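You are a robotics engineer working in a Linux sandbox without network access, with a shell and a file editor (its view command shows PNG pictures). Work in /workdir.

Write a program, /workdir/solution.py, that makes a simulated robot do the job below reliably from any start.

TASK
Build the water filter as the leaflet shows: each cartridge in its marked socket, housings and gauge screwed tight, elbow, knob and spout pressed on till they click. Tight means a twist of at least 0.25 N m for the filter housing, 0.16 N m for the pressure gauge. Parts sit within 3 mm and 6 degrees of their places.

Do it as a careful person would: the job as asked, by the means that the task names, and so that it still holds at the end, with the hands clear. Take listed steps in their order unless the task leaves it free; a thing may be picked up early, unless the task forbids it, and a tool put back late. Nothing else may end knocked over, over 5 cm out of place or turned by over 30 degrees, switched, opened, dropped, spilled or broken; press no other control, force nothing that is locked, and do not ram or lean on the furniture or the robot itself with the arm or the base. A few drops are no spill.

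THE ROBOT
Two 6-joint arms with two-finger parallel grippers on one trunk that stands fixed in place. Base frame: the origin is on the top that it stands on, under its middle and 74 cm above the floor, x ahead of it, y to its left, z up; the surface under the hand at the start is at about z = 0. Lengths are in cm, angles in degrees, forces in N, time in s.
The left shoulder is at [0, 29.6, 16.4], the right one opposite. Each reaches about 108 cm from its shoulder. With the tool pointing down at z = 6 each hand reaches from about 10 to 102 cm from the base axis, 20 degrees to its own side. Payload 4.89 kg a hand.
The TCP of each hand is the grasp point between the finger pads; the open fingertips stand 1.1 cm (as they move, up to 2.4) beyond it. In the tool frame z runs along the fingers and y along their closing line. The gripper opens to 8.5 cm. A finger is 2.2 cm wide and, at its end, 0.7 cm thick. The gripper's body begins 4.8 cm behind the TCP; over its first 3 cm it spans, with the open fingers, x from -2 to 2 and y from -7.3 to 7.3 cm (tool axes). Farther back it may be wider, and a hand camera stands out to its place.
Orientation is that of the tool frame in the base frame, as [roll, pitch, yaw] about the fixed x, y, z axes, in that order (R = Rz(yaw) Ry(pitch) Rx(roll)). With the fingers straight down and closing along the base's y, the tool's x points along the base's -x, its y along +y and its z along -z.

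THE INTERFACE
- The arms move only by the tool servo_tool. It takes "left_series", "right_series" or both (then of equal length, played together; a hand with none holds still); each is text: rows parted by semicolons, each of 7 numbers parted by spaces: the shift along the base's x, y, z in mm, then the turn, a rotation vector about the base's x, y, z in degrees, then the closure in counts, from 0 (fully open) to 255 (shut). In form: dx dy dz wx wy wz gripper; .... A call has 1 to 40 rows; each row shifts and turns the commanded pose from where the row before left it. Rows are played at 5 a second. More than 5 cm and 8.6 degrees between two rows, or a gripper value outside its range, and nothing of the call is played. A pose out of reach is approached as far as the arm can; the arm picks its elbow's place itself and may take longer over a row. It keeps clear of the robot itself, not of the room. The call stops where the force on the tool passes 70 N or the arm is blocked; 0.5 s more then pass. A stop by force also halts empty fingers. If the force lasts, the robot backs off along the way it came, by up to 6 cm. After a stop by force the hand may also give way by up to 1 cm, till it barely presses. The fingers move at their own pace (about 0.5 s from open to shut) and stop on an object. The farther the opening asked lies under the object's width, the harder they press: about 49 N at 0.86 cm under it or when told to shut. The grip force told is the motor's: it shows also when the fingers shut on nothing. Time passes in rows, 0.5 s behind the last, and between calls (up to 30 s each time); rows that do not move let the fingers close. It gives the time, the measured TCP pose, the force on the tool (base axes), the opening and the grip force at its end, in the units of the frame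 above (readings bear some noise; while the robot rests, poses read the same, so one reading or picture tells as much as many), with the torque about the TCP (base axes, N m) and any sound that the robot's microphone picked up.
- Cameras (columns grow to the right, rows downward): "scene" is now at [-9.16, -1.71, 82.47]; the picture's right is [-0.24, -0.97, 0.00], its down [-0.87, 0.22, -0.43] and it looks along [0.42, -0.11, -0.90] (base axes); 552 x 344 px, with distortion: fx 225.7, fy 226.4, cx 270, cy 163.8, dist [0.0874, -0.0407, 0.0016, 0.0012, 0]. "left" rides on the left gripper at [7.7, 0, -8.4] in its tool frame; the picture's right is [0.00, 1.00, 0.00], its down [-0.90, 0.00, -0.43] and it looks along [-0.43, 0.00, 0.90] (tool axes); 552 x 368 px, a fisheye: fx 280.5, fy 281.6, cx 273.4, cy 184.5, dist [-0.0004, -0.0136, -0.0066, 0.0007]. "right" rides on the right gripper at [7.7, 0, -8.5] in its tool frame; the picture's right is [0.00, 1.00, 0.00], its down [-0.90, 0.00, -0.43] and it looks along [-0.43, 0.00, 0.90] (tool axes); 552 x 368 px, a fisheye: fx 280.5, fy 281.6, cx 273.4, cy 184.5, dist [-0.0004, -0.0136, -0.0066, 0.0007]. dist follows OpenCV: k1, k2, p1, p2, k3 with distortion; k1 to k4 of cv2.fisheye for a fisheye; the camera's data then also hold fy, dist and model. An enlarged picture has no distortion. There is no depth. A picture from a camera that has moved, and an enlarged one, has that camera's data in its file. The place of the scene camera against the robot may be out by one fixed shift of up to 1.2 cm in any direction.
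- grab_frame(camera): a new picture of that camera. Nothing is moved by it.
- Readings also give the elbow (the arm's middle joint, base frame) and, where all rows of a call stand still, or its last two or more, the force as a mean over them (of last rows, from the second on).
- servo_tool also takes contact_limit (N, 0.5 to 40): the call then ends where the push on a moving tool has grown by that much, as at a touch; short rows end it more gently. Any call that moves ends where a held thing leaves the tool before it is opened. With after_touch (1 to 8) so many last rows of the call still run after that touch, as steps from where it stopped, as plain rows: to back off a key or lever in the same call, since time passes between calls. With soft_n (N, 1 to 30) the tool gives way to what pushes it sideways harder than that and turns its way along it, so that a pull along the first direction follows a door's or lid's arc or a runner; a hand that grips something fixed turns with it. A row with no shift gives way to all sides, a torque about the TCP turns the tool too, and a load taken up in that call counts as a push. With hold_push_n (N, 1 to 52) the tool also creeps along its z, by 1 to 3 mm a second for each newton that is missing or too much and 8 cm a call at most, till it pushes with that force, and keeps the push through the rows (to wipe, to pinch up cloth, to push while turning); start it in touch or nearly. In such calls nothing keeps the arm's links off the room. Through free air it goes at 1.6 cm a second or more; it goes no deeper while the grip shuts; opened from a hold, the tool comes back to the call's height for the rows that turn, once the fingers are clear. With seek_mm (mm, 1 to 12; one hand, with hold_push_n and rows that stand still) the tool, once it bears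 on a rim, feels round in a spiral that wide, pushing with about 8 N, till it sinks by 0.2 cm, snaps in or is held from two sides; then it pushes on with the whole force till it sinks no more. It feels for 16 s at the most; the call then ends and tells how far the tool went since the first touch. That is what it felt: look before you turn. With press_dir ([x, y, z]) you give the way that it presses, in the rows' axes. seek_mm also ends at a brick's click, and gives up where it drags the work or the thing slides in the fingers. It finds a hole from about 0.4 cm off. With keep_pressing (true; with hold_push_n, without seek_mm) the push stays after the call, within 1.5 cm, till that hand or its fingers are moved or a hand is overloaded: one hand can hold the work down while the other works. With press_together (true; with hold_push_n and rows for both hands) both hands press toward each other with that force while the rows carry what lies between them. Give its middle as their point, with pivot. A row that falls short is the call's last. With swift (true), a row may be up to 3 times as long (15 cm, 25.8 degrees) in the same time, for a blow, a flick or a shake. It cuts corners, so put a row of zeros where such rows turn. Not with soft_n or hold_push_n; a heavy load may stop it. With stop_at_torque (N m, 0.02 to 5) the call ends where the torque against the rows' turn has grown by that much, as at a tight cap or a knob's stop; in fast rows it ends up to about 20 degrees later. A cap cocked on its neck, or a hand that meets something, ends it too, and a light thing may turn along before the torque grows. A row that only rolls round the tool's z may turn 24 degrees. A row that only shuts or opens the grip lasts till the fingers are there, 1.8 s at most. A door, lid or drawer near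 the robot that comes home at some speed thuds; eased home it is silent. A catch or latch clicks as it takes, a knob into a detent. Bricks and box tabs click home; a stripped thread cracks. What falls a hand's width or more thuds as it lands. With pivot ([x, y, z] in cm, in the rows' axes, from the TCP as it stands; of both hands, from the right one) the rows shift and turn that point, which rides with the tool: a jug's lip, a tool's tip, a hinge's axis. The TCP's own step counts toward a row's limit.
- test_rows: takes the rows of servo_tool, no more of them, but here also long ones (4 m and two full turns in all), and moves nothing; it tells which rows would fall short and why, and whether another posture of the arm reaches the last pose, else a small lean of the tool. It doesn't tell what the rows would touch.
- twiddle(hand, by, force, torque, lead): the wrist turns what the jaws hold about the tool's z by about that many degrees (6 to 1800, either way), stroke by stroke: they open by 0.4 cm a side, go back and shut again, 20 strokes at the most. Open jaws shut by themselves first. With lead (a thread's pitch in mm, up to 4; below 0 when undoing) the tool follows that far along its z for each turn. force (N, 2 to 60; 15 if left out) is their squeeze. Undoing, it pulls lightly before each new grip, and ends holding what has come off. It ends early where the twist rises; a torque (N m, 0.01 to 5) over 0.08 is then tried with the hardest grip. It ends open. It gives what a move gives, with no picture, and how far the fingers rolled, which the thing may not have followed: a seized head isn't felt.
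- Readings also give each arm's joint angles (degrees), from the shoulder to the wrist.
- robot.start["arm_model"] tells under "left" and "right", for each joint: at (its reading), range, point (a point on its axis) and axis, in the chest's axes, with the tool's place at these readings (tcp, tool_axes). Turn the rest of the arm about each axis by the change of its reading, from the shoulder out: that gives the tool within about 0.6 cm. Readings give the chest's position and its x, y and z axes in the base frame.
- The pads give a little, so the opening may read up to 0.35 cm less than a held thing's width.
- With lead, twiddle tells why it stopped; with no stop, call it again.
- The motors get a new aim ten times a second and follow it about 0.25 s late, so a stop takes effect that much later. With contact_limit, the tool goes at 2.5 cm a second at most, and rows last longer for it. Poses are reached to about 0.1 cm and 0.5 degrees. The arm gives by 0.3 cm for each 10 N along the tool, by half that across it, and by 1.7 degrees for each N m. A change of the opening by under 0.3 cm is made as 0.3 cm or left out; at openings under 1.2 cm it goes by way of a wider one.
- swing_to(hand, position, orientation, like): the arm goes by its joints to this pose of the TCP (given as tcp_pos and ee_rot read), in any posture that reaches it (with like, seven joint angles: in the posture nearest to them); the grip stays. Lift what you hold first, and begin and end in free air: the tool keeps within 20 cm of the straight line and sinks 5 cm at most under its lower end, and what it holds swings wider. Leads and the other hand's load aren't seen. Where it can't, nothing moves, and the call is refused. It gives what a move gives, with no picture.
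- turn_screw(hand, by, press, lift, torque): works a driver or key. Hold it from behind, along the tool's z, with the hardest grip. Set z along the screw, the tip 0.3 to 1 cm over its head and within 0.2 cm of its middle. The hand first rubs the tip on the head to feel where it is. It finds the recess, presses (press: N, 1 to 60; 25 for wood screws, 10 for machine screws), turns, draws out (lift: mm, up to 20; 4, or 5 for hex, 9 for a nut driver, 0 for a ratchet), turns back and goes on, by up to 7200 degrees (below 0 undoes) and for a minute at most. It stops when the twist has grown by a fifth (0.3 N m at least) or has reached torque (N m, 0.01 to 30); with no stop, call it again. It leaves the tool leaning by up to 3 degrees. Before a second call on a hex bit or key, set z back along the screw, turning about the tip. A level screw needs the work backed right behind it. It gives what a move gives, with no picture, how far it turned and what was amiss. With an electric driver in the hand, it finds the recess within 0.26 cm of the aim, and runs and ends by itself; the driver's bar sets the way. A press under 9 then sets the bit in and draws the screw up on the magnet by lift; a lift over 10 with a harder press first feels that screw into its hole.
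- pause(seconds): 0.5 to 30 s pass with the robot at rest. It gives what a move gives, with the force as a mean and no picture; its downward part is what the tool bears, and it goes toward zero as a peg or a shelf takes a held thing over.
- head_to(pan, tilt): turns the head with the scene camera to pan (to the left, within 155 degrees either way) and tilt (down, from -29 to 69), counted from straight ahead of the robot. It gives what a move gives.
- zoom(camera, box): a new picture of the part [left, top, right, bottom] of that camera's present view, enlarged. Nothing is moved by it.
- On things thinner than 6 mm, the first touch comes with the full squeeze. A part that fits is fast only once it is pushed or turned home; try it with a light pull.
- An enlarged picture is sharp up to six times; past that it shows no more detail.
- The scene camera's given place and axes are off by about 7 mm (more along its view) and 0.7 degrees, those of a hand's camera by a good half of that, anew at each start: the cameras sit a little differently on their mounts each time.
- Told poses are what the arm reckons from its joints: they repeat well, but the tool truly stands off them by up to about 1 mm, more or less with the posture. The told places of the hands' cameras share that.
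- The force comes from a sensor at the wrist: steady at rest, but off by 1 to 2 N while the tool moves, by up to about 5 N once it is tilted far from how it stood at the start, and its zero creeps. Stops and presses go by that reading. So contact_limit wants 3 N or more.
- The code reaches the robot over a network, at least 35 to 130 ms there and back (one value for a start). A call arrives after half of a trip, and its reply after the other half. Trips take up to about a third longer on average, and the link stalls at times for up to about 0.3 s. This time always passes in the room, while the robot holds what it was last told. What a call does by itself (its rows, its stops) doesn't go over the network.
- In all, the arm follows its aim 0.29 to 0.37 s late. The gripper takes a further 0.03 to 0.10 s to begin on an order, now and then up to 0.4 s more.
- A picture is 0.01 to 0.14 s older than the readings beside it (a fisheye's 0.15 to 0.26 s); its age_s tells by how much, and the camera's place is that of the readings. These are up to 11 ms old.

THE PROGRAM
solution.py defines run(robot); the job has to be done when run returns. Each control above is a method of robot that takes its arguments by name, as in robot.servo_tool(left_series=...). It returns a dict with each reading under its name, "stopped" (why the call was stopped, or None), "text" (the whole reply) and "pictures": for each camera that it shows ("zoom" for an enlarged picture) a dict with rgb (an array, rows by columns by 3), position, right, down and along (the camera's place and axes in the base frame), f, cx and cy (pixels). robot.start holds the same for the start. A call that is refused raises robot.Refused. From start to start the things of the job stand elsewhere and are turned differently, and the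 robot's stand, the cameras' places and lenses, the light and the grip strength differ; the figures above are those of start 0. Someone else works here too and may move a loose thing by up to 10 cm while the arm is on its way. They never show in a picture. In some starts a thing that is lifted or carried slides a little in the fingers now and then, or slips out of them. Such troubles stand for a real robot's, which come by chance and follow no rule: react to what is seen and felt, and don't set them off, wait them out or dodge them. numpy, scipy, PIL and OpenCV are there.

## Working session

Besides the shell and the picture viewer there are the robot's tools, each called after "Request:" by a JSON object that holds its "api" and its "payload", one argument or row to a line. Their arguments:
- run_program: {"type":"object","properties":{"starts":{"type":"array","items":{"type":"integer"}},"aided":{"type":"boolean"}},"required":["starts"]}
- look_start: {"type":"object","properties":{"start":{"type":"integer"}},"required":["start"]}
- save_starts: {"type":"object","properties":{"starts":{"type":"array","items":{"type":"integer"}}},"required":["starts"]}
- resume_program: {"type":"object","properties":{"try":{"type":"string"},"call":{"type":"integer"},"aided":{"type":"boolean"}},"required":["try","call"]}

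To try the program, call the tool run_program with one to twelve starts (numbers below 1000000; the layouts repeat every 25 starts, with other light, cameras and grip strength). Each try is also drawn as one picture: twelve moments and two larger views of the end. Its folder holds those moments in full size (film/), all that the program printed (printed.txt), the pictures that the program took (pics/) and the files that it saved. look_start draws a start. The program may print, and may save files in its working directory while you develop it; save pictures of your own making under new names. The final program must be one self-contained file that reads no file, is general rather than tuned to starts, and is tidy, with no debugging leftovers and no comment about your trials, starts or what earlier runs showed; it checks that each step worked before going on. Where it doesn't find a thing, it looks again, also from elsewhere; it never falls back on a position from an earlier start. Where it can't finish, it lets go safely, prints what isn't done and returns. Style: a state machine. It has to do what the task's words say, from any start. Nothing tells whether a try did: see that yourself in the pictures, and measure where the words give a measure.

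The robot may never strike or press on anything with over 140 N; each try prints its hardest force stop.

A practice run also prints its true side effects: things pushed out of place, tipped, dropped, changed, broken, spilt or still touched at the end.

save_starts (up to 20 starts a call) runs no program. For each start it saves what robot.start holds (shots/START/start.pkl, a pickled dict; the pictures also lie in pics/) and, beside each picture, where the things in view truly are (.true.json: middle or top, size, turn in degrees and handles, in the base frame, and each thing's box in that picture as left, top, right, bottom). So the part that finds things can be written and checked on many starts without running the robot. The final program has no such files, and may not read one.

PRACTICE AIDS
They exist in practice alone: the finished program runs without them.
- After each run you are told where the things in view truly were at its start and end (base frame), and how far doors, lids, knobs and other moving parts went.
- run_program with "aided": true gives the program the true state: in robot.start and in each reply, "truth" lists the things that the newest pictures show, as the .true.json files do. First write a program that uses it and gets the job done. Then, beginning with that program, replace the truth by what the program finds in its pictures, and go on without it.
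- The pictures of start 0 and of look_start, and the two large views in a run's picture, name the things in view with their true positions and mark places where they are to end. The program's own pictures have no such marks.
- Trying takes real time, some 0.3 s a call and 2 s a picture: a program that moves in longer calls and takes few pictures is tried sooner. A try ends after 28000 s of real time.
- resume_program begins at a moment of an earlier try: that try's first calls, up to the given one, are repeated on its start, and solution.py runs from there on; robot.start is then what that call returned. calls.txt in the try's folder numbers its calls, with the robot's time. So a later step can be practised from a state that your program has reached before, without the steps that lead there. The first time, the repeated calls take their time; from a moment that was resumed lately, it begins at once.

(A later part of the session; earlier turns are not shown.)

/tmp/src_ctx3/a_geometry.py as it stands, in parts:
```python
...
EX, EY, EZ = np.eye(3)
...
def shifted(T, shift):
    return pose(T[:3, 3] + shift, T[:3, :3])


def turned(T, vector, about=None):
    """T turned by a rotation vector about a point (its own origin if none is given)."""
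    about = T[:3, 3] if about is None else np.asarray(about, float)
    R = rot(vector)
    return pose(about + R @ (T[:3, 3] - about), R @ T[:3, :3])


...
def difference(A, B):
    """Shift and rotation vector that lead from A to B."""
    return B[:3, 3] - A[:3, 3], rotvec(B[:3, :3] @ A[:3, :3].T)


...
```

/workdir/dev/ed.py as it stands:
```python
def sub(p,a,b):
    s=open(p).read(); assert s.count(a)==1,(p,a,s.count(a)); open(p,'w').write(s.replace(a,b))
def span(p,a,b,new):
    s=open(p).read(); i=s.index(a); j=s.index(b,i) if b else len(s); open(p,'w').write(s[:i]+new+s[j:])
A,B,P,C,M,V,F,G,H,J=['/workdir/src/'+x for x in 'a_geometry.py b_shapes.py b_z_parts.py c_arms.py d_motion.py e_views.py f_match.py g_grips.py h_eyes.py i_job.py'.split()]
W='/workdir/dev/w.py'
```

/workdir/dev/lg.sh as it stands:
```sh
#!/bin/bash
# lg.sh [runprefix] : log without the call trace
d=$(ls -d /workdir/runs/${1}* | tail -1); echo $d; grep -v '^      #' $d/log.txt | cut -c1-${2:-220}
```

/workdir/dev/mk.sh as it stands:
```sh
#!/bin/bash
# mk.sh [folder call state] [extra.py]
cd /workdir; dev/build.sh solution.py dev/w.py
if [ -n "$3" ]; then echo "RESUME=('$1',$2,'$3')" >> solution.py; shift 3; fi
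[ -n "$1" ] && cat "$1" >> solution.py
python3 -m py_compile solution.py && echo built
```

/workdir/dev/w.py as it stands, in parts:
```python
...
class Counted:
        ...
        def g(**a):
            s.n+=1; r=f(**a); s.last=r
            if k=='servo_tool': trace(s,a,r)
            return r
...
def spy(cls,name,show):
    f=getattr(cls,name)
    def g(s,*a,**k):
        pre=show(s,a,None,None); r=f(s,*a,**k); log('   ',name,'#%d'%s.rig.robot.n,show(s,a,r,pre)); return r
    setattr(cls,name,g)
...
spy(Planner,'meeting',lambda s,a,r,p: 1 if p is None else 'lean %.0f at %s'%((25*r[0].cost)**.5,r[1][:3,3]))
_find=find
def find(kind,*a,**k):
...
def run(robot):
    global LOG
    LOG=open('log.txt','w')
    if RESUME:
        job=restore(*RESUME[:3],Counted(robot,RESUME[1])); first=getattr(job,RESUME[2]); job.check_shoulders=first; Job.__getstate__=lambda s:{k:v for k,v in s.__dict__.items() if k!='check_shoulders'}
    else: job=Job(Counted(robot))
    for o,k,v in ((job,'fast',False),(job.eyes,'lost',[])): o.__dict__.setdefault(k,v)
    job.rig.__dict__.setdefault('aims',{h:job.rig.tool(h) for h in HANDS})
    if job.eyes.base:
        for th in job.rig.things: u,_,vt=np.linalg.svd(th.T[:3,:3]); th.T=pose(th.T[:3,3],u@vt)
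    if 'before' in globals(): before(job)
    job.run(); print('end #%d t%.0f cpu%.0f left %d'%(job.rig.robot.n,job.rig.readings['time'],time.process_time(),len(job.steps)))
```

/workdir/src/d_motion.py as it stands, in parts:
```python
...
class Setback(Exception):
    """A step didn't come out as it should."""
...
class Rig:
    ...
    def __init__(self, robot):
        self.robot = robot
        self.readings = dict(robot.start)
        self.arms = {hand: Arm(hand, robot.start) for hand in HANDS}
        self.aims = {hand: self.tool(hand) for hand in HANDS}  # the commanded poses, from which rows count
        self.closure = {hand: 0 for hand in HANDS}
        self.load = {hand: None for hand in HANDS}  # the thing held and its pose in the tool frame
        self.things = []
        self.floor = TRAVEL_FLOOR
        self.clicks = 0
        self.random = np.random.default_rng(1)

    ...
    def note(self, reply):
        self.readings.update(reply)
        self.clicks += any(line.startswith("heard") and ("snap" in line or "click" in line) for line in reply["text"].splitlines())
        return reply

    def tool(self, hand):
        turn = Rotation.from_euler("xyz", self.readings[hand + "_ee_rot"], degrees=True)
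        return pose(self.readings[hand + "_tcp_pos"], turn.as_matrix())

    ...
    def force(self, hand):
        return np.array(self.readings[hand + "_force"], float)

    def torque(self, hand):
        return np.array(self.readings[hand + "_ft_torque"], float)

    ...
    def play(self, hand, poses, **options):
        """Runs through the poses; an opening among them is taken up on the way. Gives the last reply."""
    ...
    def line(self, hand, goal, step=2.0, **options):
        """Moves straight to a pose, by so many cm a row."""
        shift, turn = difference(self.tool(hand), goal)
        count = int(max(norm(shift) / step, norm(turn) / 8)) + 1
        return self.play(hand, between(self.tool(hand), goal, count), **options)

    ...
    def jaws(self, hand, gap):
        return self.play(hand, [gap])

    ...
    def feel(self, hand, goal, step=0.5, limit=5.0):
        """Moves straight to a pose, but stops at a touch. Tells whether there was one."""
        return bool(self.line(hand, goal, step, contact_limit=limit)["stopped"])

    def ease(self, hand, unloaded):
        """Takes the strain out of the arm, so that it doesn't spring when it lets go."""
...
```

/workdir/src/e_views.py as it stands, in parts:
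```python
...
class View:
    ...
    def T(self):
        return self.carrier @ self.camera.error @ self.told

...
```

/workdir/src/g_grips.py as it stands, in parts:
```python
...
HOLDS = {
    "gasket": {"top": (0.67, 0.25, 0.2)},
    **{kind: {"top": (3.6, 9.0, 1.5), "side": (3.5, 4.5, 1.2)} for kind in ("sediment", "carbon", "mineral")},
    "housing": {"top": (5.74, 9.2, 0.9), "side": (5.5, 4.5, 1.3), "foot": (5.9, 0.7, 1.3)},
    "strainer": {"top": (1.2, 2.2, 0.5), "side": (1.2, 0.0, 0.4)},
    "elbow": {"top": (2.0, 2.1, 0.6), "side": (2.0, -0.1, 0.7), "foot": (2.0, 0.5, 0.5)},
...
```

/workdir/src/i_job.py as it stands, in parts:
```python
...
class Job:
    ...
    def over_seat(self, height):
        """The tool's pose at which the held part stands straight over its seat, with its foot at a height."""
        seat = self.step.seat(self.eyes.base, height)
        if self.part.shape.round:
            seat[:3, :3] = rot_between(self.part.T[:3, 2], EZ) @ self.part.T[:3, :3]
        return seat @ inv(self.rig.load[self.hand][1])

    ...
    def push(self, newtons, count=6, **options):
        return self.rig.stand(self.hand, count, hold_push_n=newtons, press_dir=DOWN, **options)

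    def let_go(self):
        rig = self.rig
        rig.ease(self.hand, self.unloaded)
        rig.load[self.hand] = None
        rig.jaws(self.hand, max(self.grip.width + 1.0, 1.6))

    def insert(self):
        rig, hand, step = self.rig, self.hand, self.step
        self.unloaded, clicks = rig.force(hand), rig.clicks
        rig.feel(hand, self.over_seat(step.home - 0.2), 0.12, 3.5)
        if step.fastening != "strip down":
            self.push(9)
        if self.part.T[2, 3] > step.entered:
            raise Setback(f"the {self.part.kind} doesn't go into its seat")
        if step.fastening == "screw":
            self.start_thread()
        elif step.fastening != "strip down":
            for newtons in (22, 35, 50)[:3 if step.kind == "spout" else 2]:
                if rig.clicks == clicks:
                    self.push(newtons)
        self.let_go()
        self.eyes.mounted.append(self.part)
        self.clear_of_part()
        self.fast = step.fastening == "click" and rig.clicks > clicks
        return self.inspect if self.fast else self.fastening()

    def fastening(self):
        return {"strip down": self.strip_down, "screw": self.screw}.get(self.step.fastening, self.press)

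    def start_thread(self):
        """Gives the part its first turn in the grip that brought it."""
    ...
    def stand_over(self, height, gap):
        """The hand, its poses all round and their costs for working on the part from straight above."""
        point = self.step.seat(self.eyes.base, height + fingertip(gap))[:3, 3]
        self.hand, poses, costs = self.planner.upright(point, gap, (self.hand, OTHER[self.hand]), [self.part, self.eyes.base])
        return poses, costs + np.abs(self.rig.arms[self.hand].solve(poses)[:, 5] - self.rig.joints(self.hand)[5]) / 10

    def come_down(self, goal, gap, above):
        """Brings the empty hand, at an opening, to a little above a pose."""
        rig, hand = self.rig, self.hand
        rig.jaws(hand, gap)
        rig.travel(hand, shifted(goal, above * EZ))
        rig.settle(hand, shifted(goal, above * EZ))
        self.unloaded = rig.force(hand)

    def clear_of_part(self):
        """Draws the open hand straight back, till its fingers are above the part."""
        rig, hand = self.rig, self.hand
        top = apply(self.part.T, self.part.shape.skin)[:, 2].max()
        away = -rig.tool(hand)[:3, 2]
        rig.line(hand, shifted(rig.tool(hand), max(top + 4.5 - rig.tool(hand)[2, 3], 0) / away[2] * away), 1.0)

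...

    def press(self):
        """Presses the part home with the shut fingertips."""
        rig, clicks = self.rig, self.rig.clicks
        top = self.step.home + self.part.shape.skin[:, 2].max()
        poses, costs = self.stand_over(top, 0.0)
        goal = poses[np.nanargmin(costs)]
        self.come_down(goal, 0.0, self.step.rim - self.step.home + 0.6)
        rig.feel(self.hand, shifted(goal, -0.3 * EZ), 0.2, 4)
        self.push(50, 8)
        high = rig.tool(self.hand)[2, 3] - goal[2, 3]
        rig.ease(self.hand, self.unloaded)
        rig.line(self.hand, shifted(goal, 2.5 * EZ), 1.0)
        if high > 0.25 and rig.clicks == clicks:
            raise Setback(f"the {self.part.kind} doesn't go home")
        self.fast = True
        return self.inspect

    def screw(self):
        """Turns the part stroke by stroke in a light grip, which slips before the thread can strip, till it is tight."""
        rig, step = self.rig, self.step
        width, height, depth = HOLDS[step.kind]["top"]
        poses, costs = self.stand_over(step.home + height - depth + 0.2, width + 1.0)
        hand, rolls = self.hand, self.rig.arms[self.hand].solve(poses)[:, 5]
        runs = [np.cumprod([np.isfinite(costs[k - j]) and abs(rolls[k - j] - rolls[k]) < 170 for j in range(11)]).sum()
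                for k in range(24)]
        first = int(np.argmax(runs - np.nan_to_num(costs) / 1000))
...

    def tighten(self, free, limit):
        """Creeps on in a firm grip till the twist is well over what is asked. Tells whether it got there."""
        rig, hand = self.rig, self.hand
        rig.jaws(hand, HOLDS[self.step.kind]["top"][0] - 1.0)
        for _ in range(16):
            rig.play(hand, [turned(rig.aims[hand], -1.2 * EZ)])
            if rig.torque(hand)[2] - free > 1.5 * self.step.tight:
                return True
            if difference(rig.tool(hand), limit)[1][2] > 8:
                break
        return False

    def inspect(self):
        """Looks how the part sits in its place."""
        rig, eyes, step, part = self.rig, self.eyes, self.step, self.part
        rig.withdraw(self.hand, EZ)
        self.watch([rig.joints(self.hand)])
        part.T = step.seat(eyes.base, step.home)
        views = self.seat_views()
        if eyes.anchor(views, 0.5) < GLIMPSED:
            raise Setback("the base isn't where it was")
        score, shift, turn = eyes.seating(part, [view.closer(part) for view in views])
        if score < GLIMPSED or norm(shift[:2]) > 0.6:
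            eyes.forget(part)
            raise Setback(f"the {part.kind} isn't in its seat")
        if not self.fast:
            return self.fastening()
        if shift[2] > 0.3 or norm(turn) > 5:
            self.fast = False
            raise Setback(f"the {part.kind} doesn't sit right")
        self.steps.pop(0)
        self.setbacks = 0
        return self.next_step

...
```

```bash
cd /workdir; dev/lg.sh 029 200 | grep -v 'anchor' | tail -120; grep '^      #' runs/029*/log.txt | head -30 | cut -c1-170
```

```text
chest position: [0.01, -0.0, 16.4]
chest axes: [[1.0, 0.0, 0.0], [0.0, 1.0, 0.0], [0.0, 0.0, 1.0]]
head pan, tilt: [-68.2, 57.4]
stopped in row 14 (left hand): the torque grew by the amount asked; the commanded pose is now the measured one
[('base', [35.7, -4.1, 2.7], -91.0), ('hous', [38.4, -12.6, 8.8], 44.0)]
{'name': 'filter base', 'centre': [35.7, -4.1, 2.7], 'size': [27.0, 14.0, 5.3], 'yaw': -91.0, 'tilt': 0, 'foot_top_z': [0.0, 5.3]}
time: 1381.9
left_tcp_pos: [38.38, -12.51, 13.51]
left_ee_rot: [-180.0, 0.2, 28.4]
left_force: [-1.1, -0.1, 0.0]
left_mean force: [-0.81, -1.04, 0.61]
left_ft_torque: [-0.26, -0.04, 0.16]
left_finger_gap: 5.59
left_grasp_force: 16.7
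left_joint angles: [47.0, 23.6, 0.0, 93.2, 116.6, 89.8, -104.6]
left_elbow: [17.09, 29.11, 55.41]
right_tcp_pos: [33.43, -21.01, 16.17]
right_ee_rot: [179.8, 47.6, -120.2]
right_force: [-4.8, 0.3, 2.5]
right_mean force: [-4.52, 0.0, 2.51]
right_ft_torque: [-0.22, -0.3, -0.5]
right_finger_gap: 7.16
right_grasp_force: 0.1
right_joint angles: [-27.3, -53.0, 0.0, 157.7, 107.5, 42.5, -85.9]
right_elbow: [-23.9, -25.78, 42.01]
left joints allow a turn about the tool's z of: [70.0, -280.0]
chest position: [0.01, -0.0, 16.4]
chest axes: [[1.0, 0.0, 0.0], [0.0, 1.0, 0.0], [0.0, 0.0, 1.0]]
head pan, tilt: [-68.2, 57.4]
[('base', [35.7, -4.1, 2.7], -91.0), ('hous', [38.4, -12.6, 8.8], 44.0)]
[('base', [35.7, -4.1, 2.7], -91.0), ('hous', [38.4, -12.6, 8.8], 44.0)]
[('base', [35.7, -4.1, 2.7], -91.0), ('hous', [38.4, -12.6, 8.8], 43.0)]
[('base', [35.7, -4.1, 2.7], -91.0), ('hous', [38.4, -12.6, 8.8], 43.0)]
[('base', [35.7, -4.1, 2.7], -91.0), ('hous', [38.3, -12.6, 8.8], 42.0)]
[('base', [35.7, -4.1, 2.7], -91.0), ('hous', [38.3, -12.6, 8.8], 42.0)]
INSPECT #697 t1426 cpu2 housing
    seating #703 housing 0.57 views 2 off [ 0.07 -0.12  0.07] [-0.4  0.2  0. ] err [-0.04  0.1  -0.02]
NEXT_STEP #703 t1429 cpu3 strainer
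LOCATE #703 t1429 cpu3 strainer
    follow #705 strainer 0.78 views 1 at [ 19.74 -12.34   1.3 ] moved [-0.04 -0.19 -0.26] [-1.8  4.3  0.1] err [ 0.04 -0.04 -0.  ]
PICK #705 t1434 cpu4 strainer
    pick #705 left top lean 0 on True
    follow #710 strainer 0.74 views 1 at [ 19.65 -12.23   1.3 ] moved [-0.08  0.09 -0.  ] [-0.7 -0.2 -0. ] err [-0.05  0.07 -0.  ]
    follow #710 strainer 0.81 views 2 at [ 19.68 -12.27   1.22] moved [ 0.02 -0.03 -0.08] [0.5 0.1 0. ] err [-0.02  0.03 -0.08]
CARRY #716 t1462 cpu5 strainer
AIM #718 t1471 cpu7 strainer
    weigh_up #722 0.74 views 2 in-hand change [ 0.04 -0.08 -0.19] [-0.1 -2.3  0. ] foot [31.25  6.77 12.68] err [-0.19 -0.    0.08]
    weigh_up #728 0.72 views 2 in-hand change [-0.    0.03  0.06] [0.4 0.8 0. ] foot [31.32  6.76  5.44] err [-0.16  0.05  0.04]
INSERT #729 t1479 cpu10 strainer
PRESS #737 t1494 cpu10 strainer
INSPECT #744 t1504 cpu10 strainer
    seating #750 strainer 0.74 views 2 off [0.   0.06 0.05] [-0.4 -0.8 -0. ] err [-0.04 -0.04 -0.04]
NEXT_STEP #750 t1508 cpu11 elbow
LOCATE #750 t1508 cpu11 elbow
    follow #752 elbow 0.70 views 1 at [ 31.28 -34.59   0.88] moved [-0.14 -0.27 -0.28] [-0.5  3.5  0.3] err [-0.02 -0.19 -0.02]
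PICK #752 t1514 cpu12 elbow
    pick #752 left side lean 0 on True
    follow #757 elbow 0.68 views 1 at [ 31.1  -34.42   0.9 ] moved [-0.17  0.2   0.01] [-0.1  0.   0.8] err [-0.2  -0.02 -0.  ]
    follow #757 elbow 0.74 views 2 at [ 30.98 -34.43   1.3 ] moved [-0.12 -0.02  0.38] [ 2.9 -0.2 -0.1] err [-0.32 -0.03  0.4 ]
PASS_OVER #763 t1540 cpu13 elbow
    meeting #763 lean 22 at [52.22 21.21 16.79]
    weigh_up #769 0.86 views 2 in-hand change [-0.07  0.08  0.32] [ 4.1 -1.  -1.4] foot [52.11 20.97 16.54] err [-0.07 -0.1   0.2 ]
    weigh_up #772 0.81 views 2 in-hand change [ 0.03 -0.07  0.03] [0.8 2.  1.4] foot [52.19 20.93 16.54] err [-0.03 -0.1   0.22]
CARRY #779 t1571 cpu15 elbow
AIM #781 t1578 cpu16 elbow
    weigh_up #785 0.79 views 2 in-hand change [-0.05 -0.06  0.11] [-0.4 -0.8 -0.3] foot [31.38  6.76 12.42] err [ 0.1  -0.02  0.04]
    weigh_up #791 0.79 views 2 in-hand change [-0.02  0.01  0.02] [ 0.2  0.2 -0.1] foot [31.51  6.76  6.52] err [0.02 0.01 0.02]
INSERT #792 t1586 cpu18 elbow
PRESS #801 t1600 cpu18 elbow
INSPECT #809 t1612 cpu18 elbow
    seating #815 elbow 0.74 views 2 off [ 0.01  0.04 -0.01] [ 0.1  0.2 -0.1] err [-0.04 -0.02  0.06]
NEXT_STEP #815 t1616 cpu20 gauge
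LOCATE #815 t1616 cpu20 gauge
    follow #817 gauge 0.76 views 1 at [21.97 -4.9   1.5 ] moved [ 0.18 -0.5  -0.05] [-5.9 -4.2  0.1] err [-0.13 -0.1  -0.  ]
PICK #817 t1620 cpu20 gauge
    pick #817 left top lean 12 on True
    follow #822 gauge 0.73 views 1 at [22.03 -4.8   1.5 ] moved [0.06 0.1  0.01] [ 0.5 -0.6  0. ] err [-0.07  0.    0.  ]
    follow #822 gauge 0.77 views 2 at [22.   -4.86  1.53] moved [-0.05 -0.06  0.03] [-0.3  0.4  0. ] err [-0.1  -0.06  0.03]
CARRY #828 t1651 cpu23 gauge
AIM #830 t1661 cpu25 gauge
    weigh_up #834 0.76 views 2 in-hand change [-0.2  -0.06 -0.01] [-0.7 -2.9  0.1] foot [31.49  0.13 12.65] err [-0.08 -0.03  0.05]
    weigh_up #840 0.76 views 2 in-hand change [0.07 0.01 0.04] [ 0.5  0.9 -0.1] foot [31.32  0.07  5.51] err [-0.06 -0.04  0.01]
INSERT #841 t1670 cpu28 gauge
SCREW #848 t1682 cpu28 gauge
INSPECT #993 t1872 cpu29 gauge
    seating #999 gauge 0.65 views 2 off [ 0.01 -0.04  0.16] [ 0.1 -2.3 -0. ] err [-0.03  0.02 -0.04]
NEXT_STEP #999 t1879 cpu30 knob
LOCATE #999 t1879 cpu30 knob
    follow #1001 knob 0.79 views 1 at [ 43.49 -55.2    1.41] moved [-0.02 -0.    0.09] [-0.4 -0.2  0. ] err [-0.01  0.    0.01]
PICK #1001 t1887 cpu31 knob
    pick #1001 right top lean 0 on True
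    follow #1005 knob 0.71 views 1 at [ 43.47 -55.17   1.4 ] moved [-0.02 -0.06 -0.  ] [ 0.1 -0.1 -0. ] err [-0.03  0.03  0.  ]
    follow #1005 knob 0.81 views 2 at [ 43.44 -55.15   1.46] moved [-0.02  0.02  0.06] [0.1 0.1 0. ] err [-0.06  0.05  0.06]
CARRY #1011 t1906 cpu32 knob
AIM #1014 t1925 cpu34 knob
    weigh_up #1018 0.82 views 2 in-hand change [ 0.04 -0.03  0.08] [ 0.4 -0.4 -0. ] foot [31.11 -8.26 11.91] err [-0.1  -0.02  0.01]
    weigh_up #1027 0.80 views 2 in-hand change [ 0.01 -0.06 -0.01] [-0.4  0.8  0. ] foot [31.12 -8.2   5.99] err [-0.07 -0.07 -0.  ]
INSERT #1028 t1937 cpu37 knob
INSPECT #1036 t1948 cpu37 knob
    seating #1042 knob 0.67 views 2 off [-0.12  0.03 -0.06] [-0.6  1.   0. ] err [-0.01 -0.04 -0.05]
NEXT_STEP #1042 t1953 cpu38 spout
LOCATE #1042 t1953 cpu38 spout
    follow #1044 spout 0.62 views 1 at [ 24.2  -24.56   1.79] moved [-0.55 -0.27  0.5 ] [ 2.  -1.9  4. ] err [-0.2  -0.16  0.29]
PICK #1044 t1956 cpu38 spout
    pick #1044 left side lean 0 on True
    follow #1049 spout 0.61 views 1 at [ 24.56 -24.37   1.78] moved [0.72 0.15 0.03] [ 0.4 -0.3 -3.9] err [0.16 0.03 0.28]
    follow #1049 spout 0.68 views 2 at [ 24.4  -24.55   1.26] moved [-0.12 -0.18 -0.73] [-2.3 -0.2 -0.5] err [-0.   -0.15 -0.24]
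PASS_OVER #1055 t1984 cpu40 spout
    meeting #1055 lean 22 at [15.93  3.78 14.22]
    weigh_up #1060 0.76 views 2 in-hand change [ 0.48 -0.06 -0.29] [ 0.9 -0.3 -0.5] foot [16.09  4.22 14.08] err [ 0.07  0.34 -0.15]
    weigh_up #1063 0.79 views 2 in-hand change [ 0.06 -0.03 -0.01] [-2.2  0.7 -0.1] foot [16.09  4.29 14.04] err [ 0.07  0.43 -0.17]
CARRY #1070 t2009 cpu42 spout
AIM #1072 t2018 cpu42 spout
    weigh_up #1076 0.72 views 2 in-hand change [-0.   -0.04  0.06] [ 0.1  0.6 -0.2] foot [ 31.04 -14.52  12.22] err [-0.05 -0.16 -0.29]
    weigh_up #1085 0.76 views 2 in-hand change [-0.13 -0.02  0.04] [-0.1 -1.   0.8] foot [ 31.07 -14.84   6.17] err [-0.08 -0.11 -0.27]
INSERT #1086 t2029 cpu45 spout
INSPECT #1094 t2042 cpu45 spout
    seating #1100 spout 0.70 views 2 off [-0.2  -0.17 -0.38] [-0.1  0.8  0.2] err [-0.09 -0.02 -0.02]
NEXT_STEP #1100 t2044 cpu46 
FINISH #1100 t2044 cpu46 
      #661 l n4 [38.39, -12.51, 13.51] [-180.0, 0.2, 28.2] F [-0.7, -0.7, 1.3] T [0.42, 0.16, 0.16] g 5.59 17.6 
      #662 l n4 [38.39, -12.51, 13.51] [-180.0, 0.2, 28.3] F [0.0, -2.4, -0.2] T [0.33, 0.03, 0.11] g 5.59 17.4 
      #663 l n4 [38.38, -12.51, 13.51] [-180.0, 0.2, 28.4] F [-1.1, -0.1, 0.0] T [-0.26, -0.04, 0.16] g 5.59 16.7 
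      #664 l n1 [38.38, -12.51, 13.51] [-180.0, 0.2, 28.4] F [-0.1, -2.2, -0.2] T [0.16, -0.02, 0.12] g 5.59 17.4 
      #665 l n4 [38.38, -12.51, 13.51] [-180.0, 0.2, 28.4] F [-0.8, -1.9, 0.2] T [0.4, 0.09, 0.2] g 5.59 16.5 
      #666 l n5 [38.39, -12.51, 13.5] [-179.9, 0.2, 28.1] F [0.0, -0.6, 0.0] T [-0.23, -0.12, 0.34] g 5.59 17.6 
      #667 l n5 [38.41, -12.5, 13.5] [-179.9, 0.2, 27.3] F [0.2, 0.2, 1.3] T [0.32, 0.1, 0.58] g 5.59 18.1 
      #668 l n5 [38.42, -12.49, 13.49] [-179.9, 0.2, 26.1] F [-0.6, 0.1, -0.4] T [-0.36, -0.13, 0.42] g 5.64 19.4 
      #669 l n5 [38.44, -12.48, 13.49] [-179.9, 0.2, 25.3] F [-0.7, 1.2, 0.1] T [-0.24, -0.08, 0.58] g 5.64 20.7 
      #670 l n5 [38.42, -12.5, 13.5] [-179.9, 0.0, 24.2] F [3.9, -0.9, -0.4] T [0.04, -0.04, 0.42] g 5.67 21.3 
      #672 l n1 [38.38, -12.52, 13.51] [-179.9, 0.0, 23.1] F [-0.4, 0.2, -0.3] T [-0.02, 0.0, 0.0] g 6.72 0.1 
      #673 l n3 [38.39, -12.52, 13.51] [-179.9, 0.0, 23.1] F [-0.2, -0.4, -0.1] T [0.07, 0.03, -0.02] g 6.72 0.1 
      #675 l n1 [38.39, -12.52, 13.51] [-179.8, 0.0, 23.2] F [-1.1, 0.7, 1.2] T [0.03, 0.04, 0.0] g 5.67 25.4 
      #676 l n4 [38.38, -12.52, 13.5] [-179.8, 0.0, 23.3] F [-0.8, 0.6, -0.2] T [-0.44, -0.11, 0.08] g 5.67 25.0 
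      #677 l n5 [38.39, -12.52, 13.49] [-179.8, 0.0, 23.0] F [-0.7, 0.8, -0.2] T [-0.35, -0.06, 0.33] g 5.67 25.3 
      #678 l n5 [38.39, -12.52, 13.51] [-179.8, 0.0, 22.2] F [0.1, -0.4, -0.3] T [-0.35, -0.07, 0.28] g 5.72 26.1 
      #679 l n5 [38.39, -12.51, 13.52] [-179.8, 0.0, 21.1] F [0.0, -0.4, -0.2] T [-0.24, -0.13, 0.48] g 5.72 26.5 
      #680 l n5 [38.39, -12.51, 13.53] [-179.8, 0.0, 20.5] F [-1.0, -0.4, -0.5] T [0.37, 0.12, 0.62] g 5.72 26.6 
      #681 l n5 [38.4, -12.51, 13.54] [-179.8, 0.0, 19.3] F [0.7, -1.8, -0.6] T [0.23, 0.04, 0.59] g 5.72 27.7 
      #683 l n1 [38.39, -12.51, 13.52] [-179.8, 0.0, 18.3] F [0.0, -0.4, -0.9] T [0.07, 0.06, -0.02] g 6.75 0.0 
      #684 l n3 [38.4, -12.52, 13.53] [-179.8, 0.0, 18.3] F [0.4, -0.2, -0.7] T [0.03, 0.12, -0.02] g 6.75 0.0 
      #686 l n1 [38.39, -12.52, 13.54] [-179.8, 0.0, 18.3] F [-0.7, -1.3, 2.6] T [1.09, 0.39, 0.15] g 5.75 55.1 
      #687 l n4 [38.39, -12.52, 13.52] [-179.8, 0.0, 18.5] F [-0.2, 1.2, -0.7] T [-0.82, -0.2, -0.02] g 5.75 55.0 
      #688 l n5 [38.4, -12.51, 13.5] [-179.9, 0.0, 18.3] F [-1.3, 1.4, 0.7] T [-0.19, 0.02, 0.52] g 5.75 54.6 
      #689 l n5 [38.38, -12.5, 13.5] [-180.0, 0.1, 17.5] F [-1.5, -0.7, -0.5] T [0.88, 0.33, 0.91] g 5.75 55.7 
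      #690 l n5 [38.39, -12.5, 13.49] [-180.0, 0.1, 16.7] F [0.1, 1.1, -0.8] T [-0.79, -0.12, 0.63] g 5.75 55.5 
      #691 l n5 [38.38, -12.5, 13.49] [180.0, 0.1, 15.6] F [-0.9, -1.7, -0.4] T [0.92, 0.3, 0.86] g 5.75 55.8 
      #692 l n5 [38.37, -12.49, 13.5] [-179.9, 0.1, 14.7] F [0.4, -0.1, -0.4] T [-0.86, -0.21, 0.42] g 5.75 55.6 
      #694 l n1 [38.38, -12.51, 13.54] [-179.9, 0.1, 13.1] F [0.0, -0.7, -0.4] T [0.1, 0.06, -0.02] g 6.75 0.0 
      #695 l n3 [38.38, -12.51, 13.53] [-179.9, 0.1, 13.1] F [-0.2, -0.7, -0.4] T [0.11, 0.03, -0.02] g 6.75 0.0 
```

View /workdir/runs/029_start13/film.png

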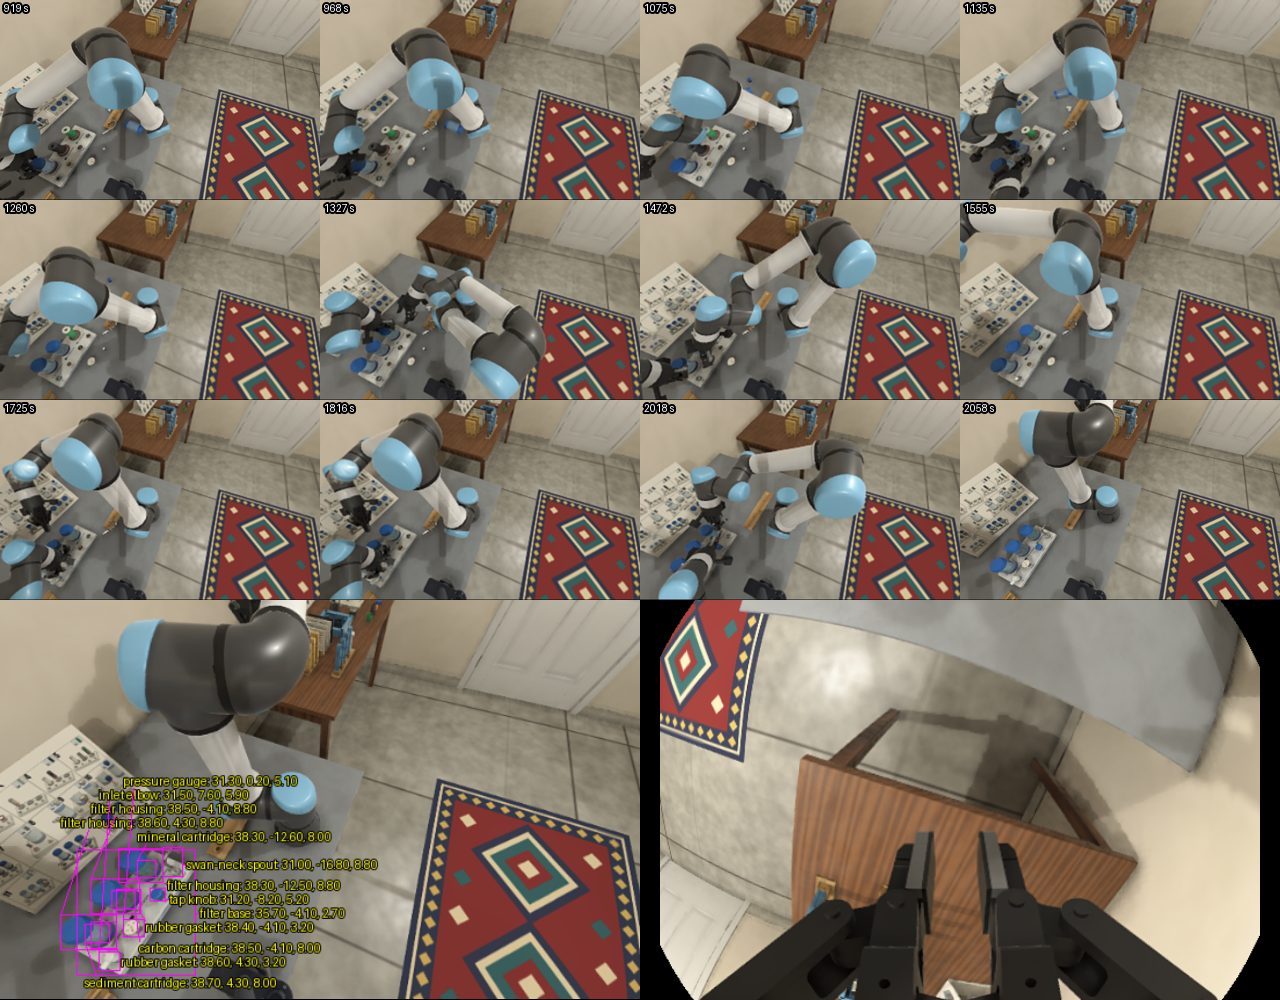

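```bash
cd /workdir; f=runs/029_start13/log.txt; c(){ sed -n "/^$1/,/^$2/p" $f | grep '^      #' | sed 's/ the commanded pose[^]]*//; s/stopped in row//' | cut -c7-175; echo; }; c 'INSERT #729' 'INSPECT #744'; c 'INSERT #792' 'INSPECT #809';  c 'INSERT #841' 'INSPECT #993' | (head -22; echo ...; tail -16); c 'INSERT #1028' 'INSPECT #1036'; c 'INSERT #1086' 'INSPECT #1094'; grep -n heard $f | sed 's/.*\(#[0-9]*\).*\(heard[^]]*\).*/\1 \2/'
```

```text
#730 l n20 contac=3.5 [31.52, 6.66, 7.01] [179.6, -1.3, 136.6] F [0.4, -0.4, 0.5] T [0.07, 0.09, -0.02] g 1.19 56.8 [' 19 (left hand): touch the tool got']
#731 l n6 hold_p=9 [31.52, 6.66, 7.01] [179.6, -1.3, 136.6] F [-1.8, 1.5, 8.6] T [0.05, 0.08, -0.01] g 1.19 56.5 
#732 l n6 hold_p=22 [31.52, 6.66, 7.0] [179.6, -1.3, 136.6] F [-5.0, 3.9, 22.3] T [0.15, 0.15, -0.02] g 1.19 56.7 
#733 l n6 hold_p=35 [31.56, 6.6, 6.75] [179.7, -1.2, 136.5] F [-7.3, 6.5, 36.2] T [0.13, 0.24, -0.06] g 1.19 56.2 
#734 l n1 [31.54, 6.72, 6.78] [179.6, -1.4, 136.6] F [0.2, -1.9, 6.8] T [-0.05, 0.01, -0.01] g 1.19 56.3 
#735 l n1 [31.5, 6.73, 6.79] [179.5, -1.6, 136.6] F [0.3, -0.7, 0.7] T [0.04, 0.03, -0.02] g 1.19 56.6 
#736 l n1 [31.5, 6.73, 6.78] [179.5, -1.6, 136.6] F [0.0, -0.3, -0.3] T [0.06, 0.04, -0.02] g 2.19 0.0 
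#737 l n4 [31.52, 6.67, 9.98] [179.5, -1.6, 136.6] F [-0.2, -0.3, -1.2] T [0.06, 0.03, -0.05] g 2.19 0.0 
#738 l n1 [31.51, 6.67, 9.97] [179.5, -1.6, 136.6] F [-0.2, -0.4, -0.9] T [0.08, 0.02, -0.06] g 0.0 48.2 
#739 l n2 [31.35, 6.74, 10.08] [-179.8, -0.2, 134.9] F [0.0, -0.8, -0.6] T [0.12, 0.05, -0.03] g 0.0 48.2 
#740 l n13 contac=4 [31.33, 6.72, 7.9] [-179.9, -0.2, 135.0] F [-0.2, -0.4, 0.2] T [0.09, 0.02, -0.03] g 0.0 48.2 [' 13 (left hand): touch the tool got']
#741 l n8 hold_p=50 [31.37, 6.64, 7.88] [-179.9, -0.2, 134.9] F [-9.7, 5.3, 48.4] T [0.26, 0.29, -0.02] g 0.0 52.8 
#742 l n1 [31.34, 6.68, 7.91] [-179.6, -0.4, 134.9] F [1.3, -3.1, 11.5] T [-0.03, -0.03, -0.03] g 0.0 52.8 
#743 l n1 [31.19, 6.82, 7.93] [-179.7, -0.6, 134.9] F [0.3, -0.2, 0.5] T [0.03, 0.07, -0.04] g 0.0 48.7 
#744 l n3 [31.35, 6.67, 10.43] [-179.9, 0.1, 135.0] F [0.4, -0.1, -0.9] T [0.03, 0.11, -0.05] g 0.0 48.3 

#793 r n16 contac=3.5 [31.42, 7.48, 8.51] [-179.2, -22.8, -91.4] F [1.6, -1.3, 1.0] T [0.24, 0.16, -0.1] g 2.0 56.5 [' 15 (right hand): touch the tool got']
#794 r n6 hold_p=9 [31.37, 7.49, 8.5] [-179.2, -22.7, -91.4] F [1.7, -1.5, 8.4] T [0.21, 0.16, -0.09] g 2.0 56.1 
#795 r n6 hold_p=22 [31.43, 7.53, 8.49] [-179.3, -22.9, -91.4] F [-1.2, -3.7, 22.1] T [0.06, 0.29, -0.13] g 2.0 55.9 
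#796 r n6 hold_p=35 [31.43, 7.54, 8.46] [-179.1, -23.1, -91.4] F [-1.7, -5.3, 34.8] T [-0.08, 0.27, -0.13] g 2.0 56.3 
#797 r n1 [31.43, 7.53, 8.49] [-179.7, -23.0, -91.7] F [2.6, -2.9, 12.5] T [0.13, 0.09, -0.09] g 2.0 56.2 
#798 r n1 [31.4, 7.52, 8.5] [-179.6, -22.8, -91.7] F [3.8, -4.5, 4.9] T [0.09, -0.01, -0.04] g 2.0 55.9 
#799 r n1 [31.42, 7.5, 8.51] [-179.8, -22.6, -91.6] F [2.3, -2.3, 1.9] T [0.18, 0.13, -0.08] g 2.0 56.1 
#800 r n1 [31.41, 7.5, 8.5] [-179.8, -22.6, -91.6] F [1.5, -0.9, 0.6] T [0.17, 0.15, -0.09] g 3.05 0.0 
#801 r n4 [31.38, 9.0, 12.06] [-179.8, -22.6, -91.6] F [1.9, -1.3, -0.7] T [0.15, 0.21, -0.13] g 3.05 0.1 
#802 r n1 [31.39, 9.0, 12.08] [-179.8, -22.6, -91.6] F [1.9, -1.2, -0.4] T [0.16, 0.19, -0.13] g 0.0 45.8 
#803 r n7 [31.47, 6.76, 11.53] [179.7, 0.1, -60.0] F [-0.8, 0.0, 0.4] T [0.01, -0.12, -0.01] g 0.0 45.8 
#804 r n10 contac=4 [31.51, 6.78, 9.91] [179.6, 0.1, -60.1] F [-0.7, -0.1, 1.0] T [0.02, -0.13, 0.0] g 0.0 45.8 [' 10 (right hand): touch the tool got']
#805 r n8 hold_p=50 [31.57, 6.81, 9.76] [179.9, 0.0, -60.1] F [-6.8, -10.4, 49.8] T [-0.17, 0.04, -0.02] g 0.0 52.7 ['heard: snap']
#806 r n1 [31.54, 6.78, 9.78] [-179.9, 0.2, -60.1] F [1.5, 1.7, 12.8] T [0.15, -0.13, -0.02] g 0.0 52.4 
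#807 r n1 [31.51, 6.73, 9.78] [-180.0, 0.2, -60.1] F [1.8, 2.0, 5.1] T [0.16, -0.14, 0.0] g 0.0 52.6 
#808 r n1 [31.48, 6.68, 9.78] [179.9, 0.1, -60.1] F [-1.0, -0.7, 1.4] T [0.07, -0.06, -0.02] g 0.0 52.7 
#809 r n3 [31.35, 6.63, 12.33] [-180.0, 0.2, -60.1] F [-1.3, -1.3, 0.0] T [0.18, -0.19, -0.02] g 0.0 46.3 

#842 l n16 contac=3.5 [30.93, 0.16, 7.71] [-179.7, 10.1, -166.0] F [-2.6, -1.1, -2.1] T [0.06, 0.04, 0.01] g 3.73 61.7 [' 12 (left hand): touch the tool got']
#843 l n6 hold_p=9 [30.93, 0.16, 7.71] [-179.7, 10.1, -166.1] F [-5.2, 0.1, 7.9] T [0.17, 0.04, 0.03] g 3.73 62.1 
#844 l n10 hold_p=9 [31.0, 0.47, 7.7] [-179.6, 10.0, 143.8] F [-5.5, -0.3, 6.8] T [0.11, 0.04, 0.02] g 3.73 62.2 
#845 l n1 [31.0, 0.47, 7.7] [-179.6, 10.1, 143.8] F [-1.8, -0.5, 2.8] T [0.09, 0.0, 0.01] g 3.73 62.2 
#846 l n1 [31.0, 0.46, 7.7] [-179.6, 10.1, 143.8] F [-0.8, -1.0, 0.0] T [0.1, -0.04, 0.0] g 3.73 61.5 
#847 l n1 [31.0, 0.47, 7.7] [-179.7, 10.1, 143.8] F [-0.9, -0.4, -0.7] T [0.08, -0.09, 0.0] g 4.81 0.1 
#848 l n4 [30.41, 0.98, 11.55] [-179.6, 10.1, 143.8] F [-0.5, -0.1, -0.4] T [0.02, -0.04, -0.02] g 4.81 0.1 
#849 l n1 [30.42, 0.97, 11.53] [-179.6, 10.1, 143.8] F [-0.5, -0.2, -0.5] T [0.05, -0.03, -0.01] g 4.81 0.0 
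#850 l n8 [31.4, 0.14, 11.2] [179.7, 0.1, -165.0] F [0.2, -0.1, -0.1] T [0.02, 0.08, 0.0] g 4.81 0.2 
#851 l n2 [31.38, 0.15, 11.2] [179.7, 0.1, -165.1] F [-0.5, -0.4, -0.3] T [0.09, -0.05, -0.02] g 4.81 0.0 
#852 l n10 contac=5.0 [31.41, 0.1, 7.17] [179.7, 0.1, -165.1] F [-0.3, -0.4, 0.3] T [0.08, 0.01, 0.0] g 4.81 0.1 
#853 l n1 [31.39, 0.23, 7.17] [179.4, 0.1, -165.1] F [-2.0, 3.4, 1.0] T [0.03, -0.03, -0.01] g 3.75 17.1 
#854 l n4 stop_a=0.128 [31.38, 0.2, 7.16] [179.5, 0.0, 165.1] F [-1.4, 2.7, 0.8] T [0.02, 0.04, 0.03] g 3.75 17.9 
#855 l n3 [31.39, 0.18, 7.25] [179.9, 0.2, -164.8] F [-0.4, -0.7, -0.7] T [0.12, -0.01, -0.01] g 4.83 0.2 
#856 l n1 [31.38, 0.23, 7.26] [179.7, 0.3, -164.8] F [1.3, 4.9, 0.4] T [0.02, 0.0, -0.03] g 3.75 16.2 
#857 l n4 stop_a=0.128 [31.38, 0.2, 7.25] [179.7, 0.1, 165.0] F [-1.8, 3.6, 2.9] T [0.1, 0.07, 0.02] g 3.75 16.4 
#858 l n3 [31.31, 0.08, 7.24] [179.8, 0.3, -164.9] F [0.3, -0.2, 0.0] T [0.07, 0.1, -0.01] g 4.83 0.1 
#859 l n2 [31.38, 0.2, 7.27] [179.8, 0.3, -165.1] F [-0.1, -0.8, -0.1] T [0.14, 0.02, -0.02] g 4.83 0.1 
#860 l n1 [31.38, 0.24, 7.27] [179.6, -0.1, -165.1] F [-2.0, 3.3, 0.7] T [0.12, -0.05, -0.02] g 3.73 17.8 
#861 l n4 stop_a=0.128 [31.38, 0.21, 7.26] [179.7, -0.2, 165.1] F [-1.1, 0.0, 2.5] T [0.09, -0.02, 0.03] g 3.73 18.5 
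#862 l n3 [31.38, 0.21, 7.24] [179.7, -0.1, -165.0] F [-0.4, -0.2, 0.2] T [0.05, -0.01, -0.03] g 4.81 0.0 
#863 l n1 [31.38, 0.24, 7.25] [179.6, -0.1, -165.0] F [-2.2, 3.6, 1.2] T [0.04, -0.09, -0.05] g 3.75 16.6 
...
#979 l n1 [31.36, 0.27, 7.24] [179.6, -0.1, -165.0] F [-0.3, -0.7, 0.2] T [0.27, 0.03, -0.04] g 3.81 16.2 
#980 l n4 stop_a=0.128 [31.37, 0.25, 7.23] [179.6, -0.1, 175.2] F [0.0, -1.0, -0.2] T [0.15, -0.04, -0.17] g 3.81 15.7 [' 4 (left hand): the torque grew by the amount as
#981 l n1 [31.37, 0.25, 7.24] [179.6, -0.1, 175.2] F [-0.3, -0.6, 0.4] T [0.12, 0.0, -0.04] g 3.81 58.9 
#982 l n1 [31.37, 0.24, 7.24] [179.6, -0.1, 174.4] F [-0.6, -1.0, 0.0] T [0.14, -0.04, 0.13] g 3.81 58.5 
#983 l n1 [31.37, 0.24, 7.24] [179.6, -0.1, 173.5] F [-0.5, -0.6, 0.1] T [0.07, -0.01, 0.15] g 3.81 59.0 
#984 l n1 [31.37, 0.24, 7.24] [179.6, -0.1, 172.1] F [-0.7, -0.7, 0.2] T [0.09, -0.04, 0.15] g 3.81 58.6 
#985 l n1 [31.37, 0.24, 7.24] [179.6, -0.1, 170.7] F [-0.8, -1.0, -0.4] T [0.14, -0.06, 0.17] g 3.81 58.3 
#986 l n1 [31.36, 0.24, 7.24] [179.6, -0.1, 169.9] F [-0.9, -0.6, -0.1] T [0.07, -0.06, 0.17] g 3.81 58.8 
#987 l n1 [31.36, 0.24, 7.24] [179.6, -0.1, 168.8] F [-0.4, -0.7, 0.4] T [0.08, 0.0, 0.18] g 3.81 58.8 
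#988 l n1 [31.36, 0.24, 7.23] [179.6, -0.1, 167.4] F [-0.6, -0.4, 0.1] T [0.05, -0.01, 0.2] g 3.81 58.5 
#989 l n1 [31.36, 0.23, 7.23] [179.6, -0.1, 166.4] F [-0.5, -1.0, 0.2] T [0.13, 0.01, 0.23] g 3.81 59.3 
#990 l n1 [31.36, 0.23, 7.23] [179.6, -0.1, 165.1] F [-0.5, -0.6, 0.0] T [0.07, 0.0, 0.23] g 3.81 59.3 
#991 l n1 [31.36, 0.23, 7.23] [179.6, -0.1, 164.1] F [-0.4, -0.5, -0.5] T [0.06, 0.02, 0.26] g 3.81 58.9 
#992 l n1 [31.36, 0.23, 7.23] [179.7, -0.1, 163.6] F [-0.3, -0.2, -0.3] T [0.04, -0.02, -0.02] g 4.83 0.1 
#993 l n5 [31.34, 0.28, 11.59] [179.7, -0.1, 163.1] F [-0.5, -0.9, -0.6] T [0.14, -0.03, -0.05] g 4.83 0.0 

#1029 r n17 contac=3.5 [31.11, -8.18, 8.42] [179.5, 0.4, -165.0] F [0.0, -0.4, 1.4] T [0.0, -0.1, 0.0] g 2.81 52.3 [' 9 (right hand): touch the tool got']
#1030 r n6 hold_p=9 [31.12, -8.2, 7.72] [179.5, 0.4, -165.0] F [-0.3, -0.4, 1.0] T [0.06, -0.11, -0.01] g 2.81 52.1 
#1031 r n6 hold_p=22 [31.15, -8.21, 7.48] [179.7, 0.5, -164.8] F [-1.0, -4.5, 19.7] T [-0.27, -0.11, -0.07] g 2.81 52.7 ['heard: snap']
#1032 r n1 [31.14, -8.21, 7.48] [179.8, 0.6, -164.7] F [1.5, 1.1, 4.1] T [0.02, -0.15, 0.01] g 2.81 52.6 
#1033 r n1 [31.14, -8.21, 7.48] [179.8, 0.7, -164.7] F [1.6, 0.6, 4.1] T [0.06, -0.17, 0.01] g 2.81 53.0 
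#1034 r n1 [31.13, -8.21, 7.48] [179.9, 0.9, -164.7] F [-0.5, 0.6, 1.4] T [-0.03, -0.04, 0.0] g 2.81 52.4 
#1035 r n1 [31.13, -8.21, 7.48] [179.9, 0.9, -164.7] F [-0.6, -0.6, 0.8] T [0.09, -0.09, 0.0] g 3.83 0.0 
#1036 r n4 [30.98, -8.25, 11.12] [179.9, 0.9, -164.7] F [-0.4, -0.3, 0.6] T [0.06, -0.06, -0.02] g 3.83 0.1 

#1087 r n18 contac=3.5 [31.05, -15.45, 11.11] [179.8, -21.9, 89.5] F [-3.1, -1.1, 2.2] T [-0.06, -0.24, -0.11] g 0.89 63.2 [' 11 (right hand): touch the tool got']
#1088 r n6 hold_p=9 [31.05, -15.44, 10.47] [180.0, -21.8, 89.4] F [-4.5, -1.4, 1.6] T [-0.12, -0.26, -0.14] g 0.89 63.3 
#1089 r n6 hold_p=22 [31.03, -15.53, 9.88] [179.9, -22.5, 89.5] F [-14.2, -8.9, 23.4] T [0.27, -0.2, -0.26] g 0.89 62.6 ['heard: snap']
#1090 r n1 [31.01, -15.54, 9.88] [179.8, -22.6, 89.2] F [-0.4, 5.8, 0.5] T [0.06, -0.35, -0.1] g 0.89 62.7 
#1091 r n1 [31.01, -15.54, 9.88] [179.7, -22.5, 89.2] F [-3.6, 1.9, 4.4] T [-0.03, -0.34, -0.22] g 0.89 63.0 
#1092 r n1 [31.0, -15.54, 9.88] [179.6, -22.4, 88.8] F [0.5, 2.4, -0.4] T [0.07, -0.01, -0.1] g 0.89 63.3 
#1093 r n1 [30.87, -15.6, 9.86] [178.8, -22.5, 89.1] F [-2.9, -0.5, 2.6] T [-0.06, -0.36, -0.18] g 1.84 0.0 
#1094 r n9 [30.53, -18.96, 17.77] [178.8, -22.5, 89.1] F [-2.8, -0.2, 2.0] T [-0.09, -0.36, -0.18] g 1.84 0.0 

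#805 heard: snap'
#1031 heard: snap'
#1089 heard: snap'
```

```bash
cd /workdir; export OMP_NUM_THREADS=1 OPENBLAS_NUM_THREADS=1; df -h /workdir | tail -1; du -sh runs; free -g | head -2; cat > /tmp/e.py <<'E'
exec(open('/workdir/dev/ed.py').read())
span(J,"    def insert(self):","    def fastening(self):",'''    def insert(self):
        rig, hand, step = self.rig, self.hand, self.step
        self.unloaded, rig.clicked = rig.force(hand), False
        rig.feel(hand, self.over_seat(step.home - 0.2), 0.12, 3.5)
        for options in ({}, {}, {"seek_mm": 5}) if step.fastening != "strip down" else ():
            self.push(9, **options)
            if self.part.T[2, 3] < step.entered:
                break
        if self.part.T[2, 3] > step.entered:
            raise Setback(f"the {self.part.kind} doesn't go into its seat")
        if step.fastening == "screw":
            self.start_thread()
        elif step.fastening != "strip down":
            for newtons in (22, 35, 50)[:3 if step.kind == "spout" else 2]:
                if not rig.clicked:
                    self.push(newtons)
        self.let_go()
        self.eyes.mounted.append(self.part)
        self.clear_of_part()
        self.fast = step.fastening == "click" and rig.clicked
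        return self.inspect if self.fast else self.fastening()

''')
span(J,"    def press(self):","    def screw(self):",'''    def press(self):
        """Presses the part home with the shut fingertips."""
        rig, step = self.rig, self.step
        poses, costs = self.stand_over(step.home + self.part.shape.skin[:, 2].max(), 0.0)
        hand, goal = self.hand, poses[np.nanargmin(costs)]
        self.come_down(goal, 0.0, step.rim - step.home + 0.6)
        rig.feel(hand, shifted(goal, -0.3 * EZ), 0.2, 4)
        self.push(50, 8)
        for _ in range(2 * (step.fastening == "click")):
            if not rig.clicked:
                self.push(52, 12)
        high = rig.tool(hand)[2, 3] - goal[2, 3]
        rig.ease(hand, self.unloaded)
        rig.line(hand, shifted(goal, 2.5 * EZ), 1.0)
        self.fast = rig.clicked if step.fastening == "click" else high < 0.25
        if not self.fast:
            raise Setback(f"the {self.part.kind} doesn't go home")
        return self.inspect

''')
span(J,"    def tighten(self","    def inspect(self):",'''    def tighten(self, free, limit):
        """Creeps on in a firmer grip till the twist is well over what is asked. Tells whether it got there."""
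        rig, hand = self.rig, self.hand
        rig.jaws(hand, HOLDS[self.step.kind]["top"][0] - 0.6)
        twists = [0.0]
        while len(twists) < 20 and difference(rig.tool(hand), limit)[1][2] < 8:
            rig.play(hand, [turned(rig.aims[hand], -1.2 * EZ)])
            twists.append(rig.torque(hand)[2] - free)
            if min(twists[-2:]) > 1.4 * self.step.tight:
                return True
        return False

''')
sub(M,"        self.clicks = 0\n","        self.clicked = False\n")
sub(M,"self.clicks += any(","self.clicked |= any(")
sub(W,"_find=find",'''spy(Job,'push',lambda s,a,r,p: 1 if p is None else '%s N foot %.2f (entered %.2f home %.2f) click %s'%(a[0],s.part.T[2,3],s.step.entered,s.step.home,s.rig.clicked))
spy(Job,'tighten',lambda s,a,r,p: 1 if p is None else str(r))
_find=find''')
sub(W,"def g(s,*a,**k):\n        pre=show","def g(s,*a,**k):\n        pre=show") 
sub(W,"    job.rig.__dict__.setdefault('aims'","    job.rig.__dict__.setdefault('clicked',False); job.rig.__dict__.setdefault('aims'")
E
python3 /tmp/e.py; dev/mk.sh
```

```text
/dev/vda        252G  2.6G   79G   4% /
1.1G	runs
               total        used        free      shared  buff/cache   available
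Mem:               3           0           3           0           0           3
built
```

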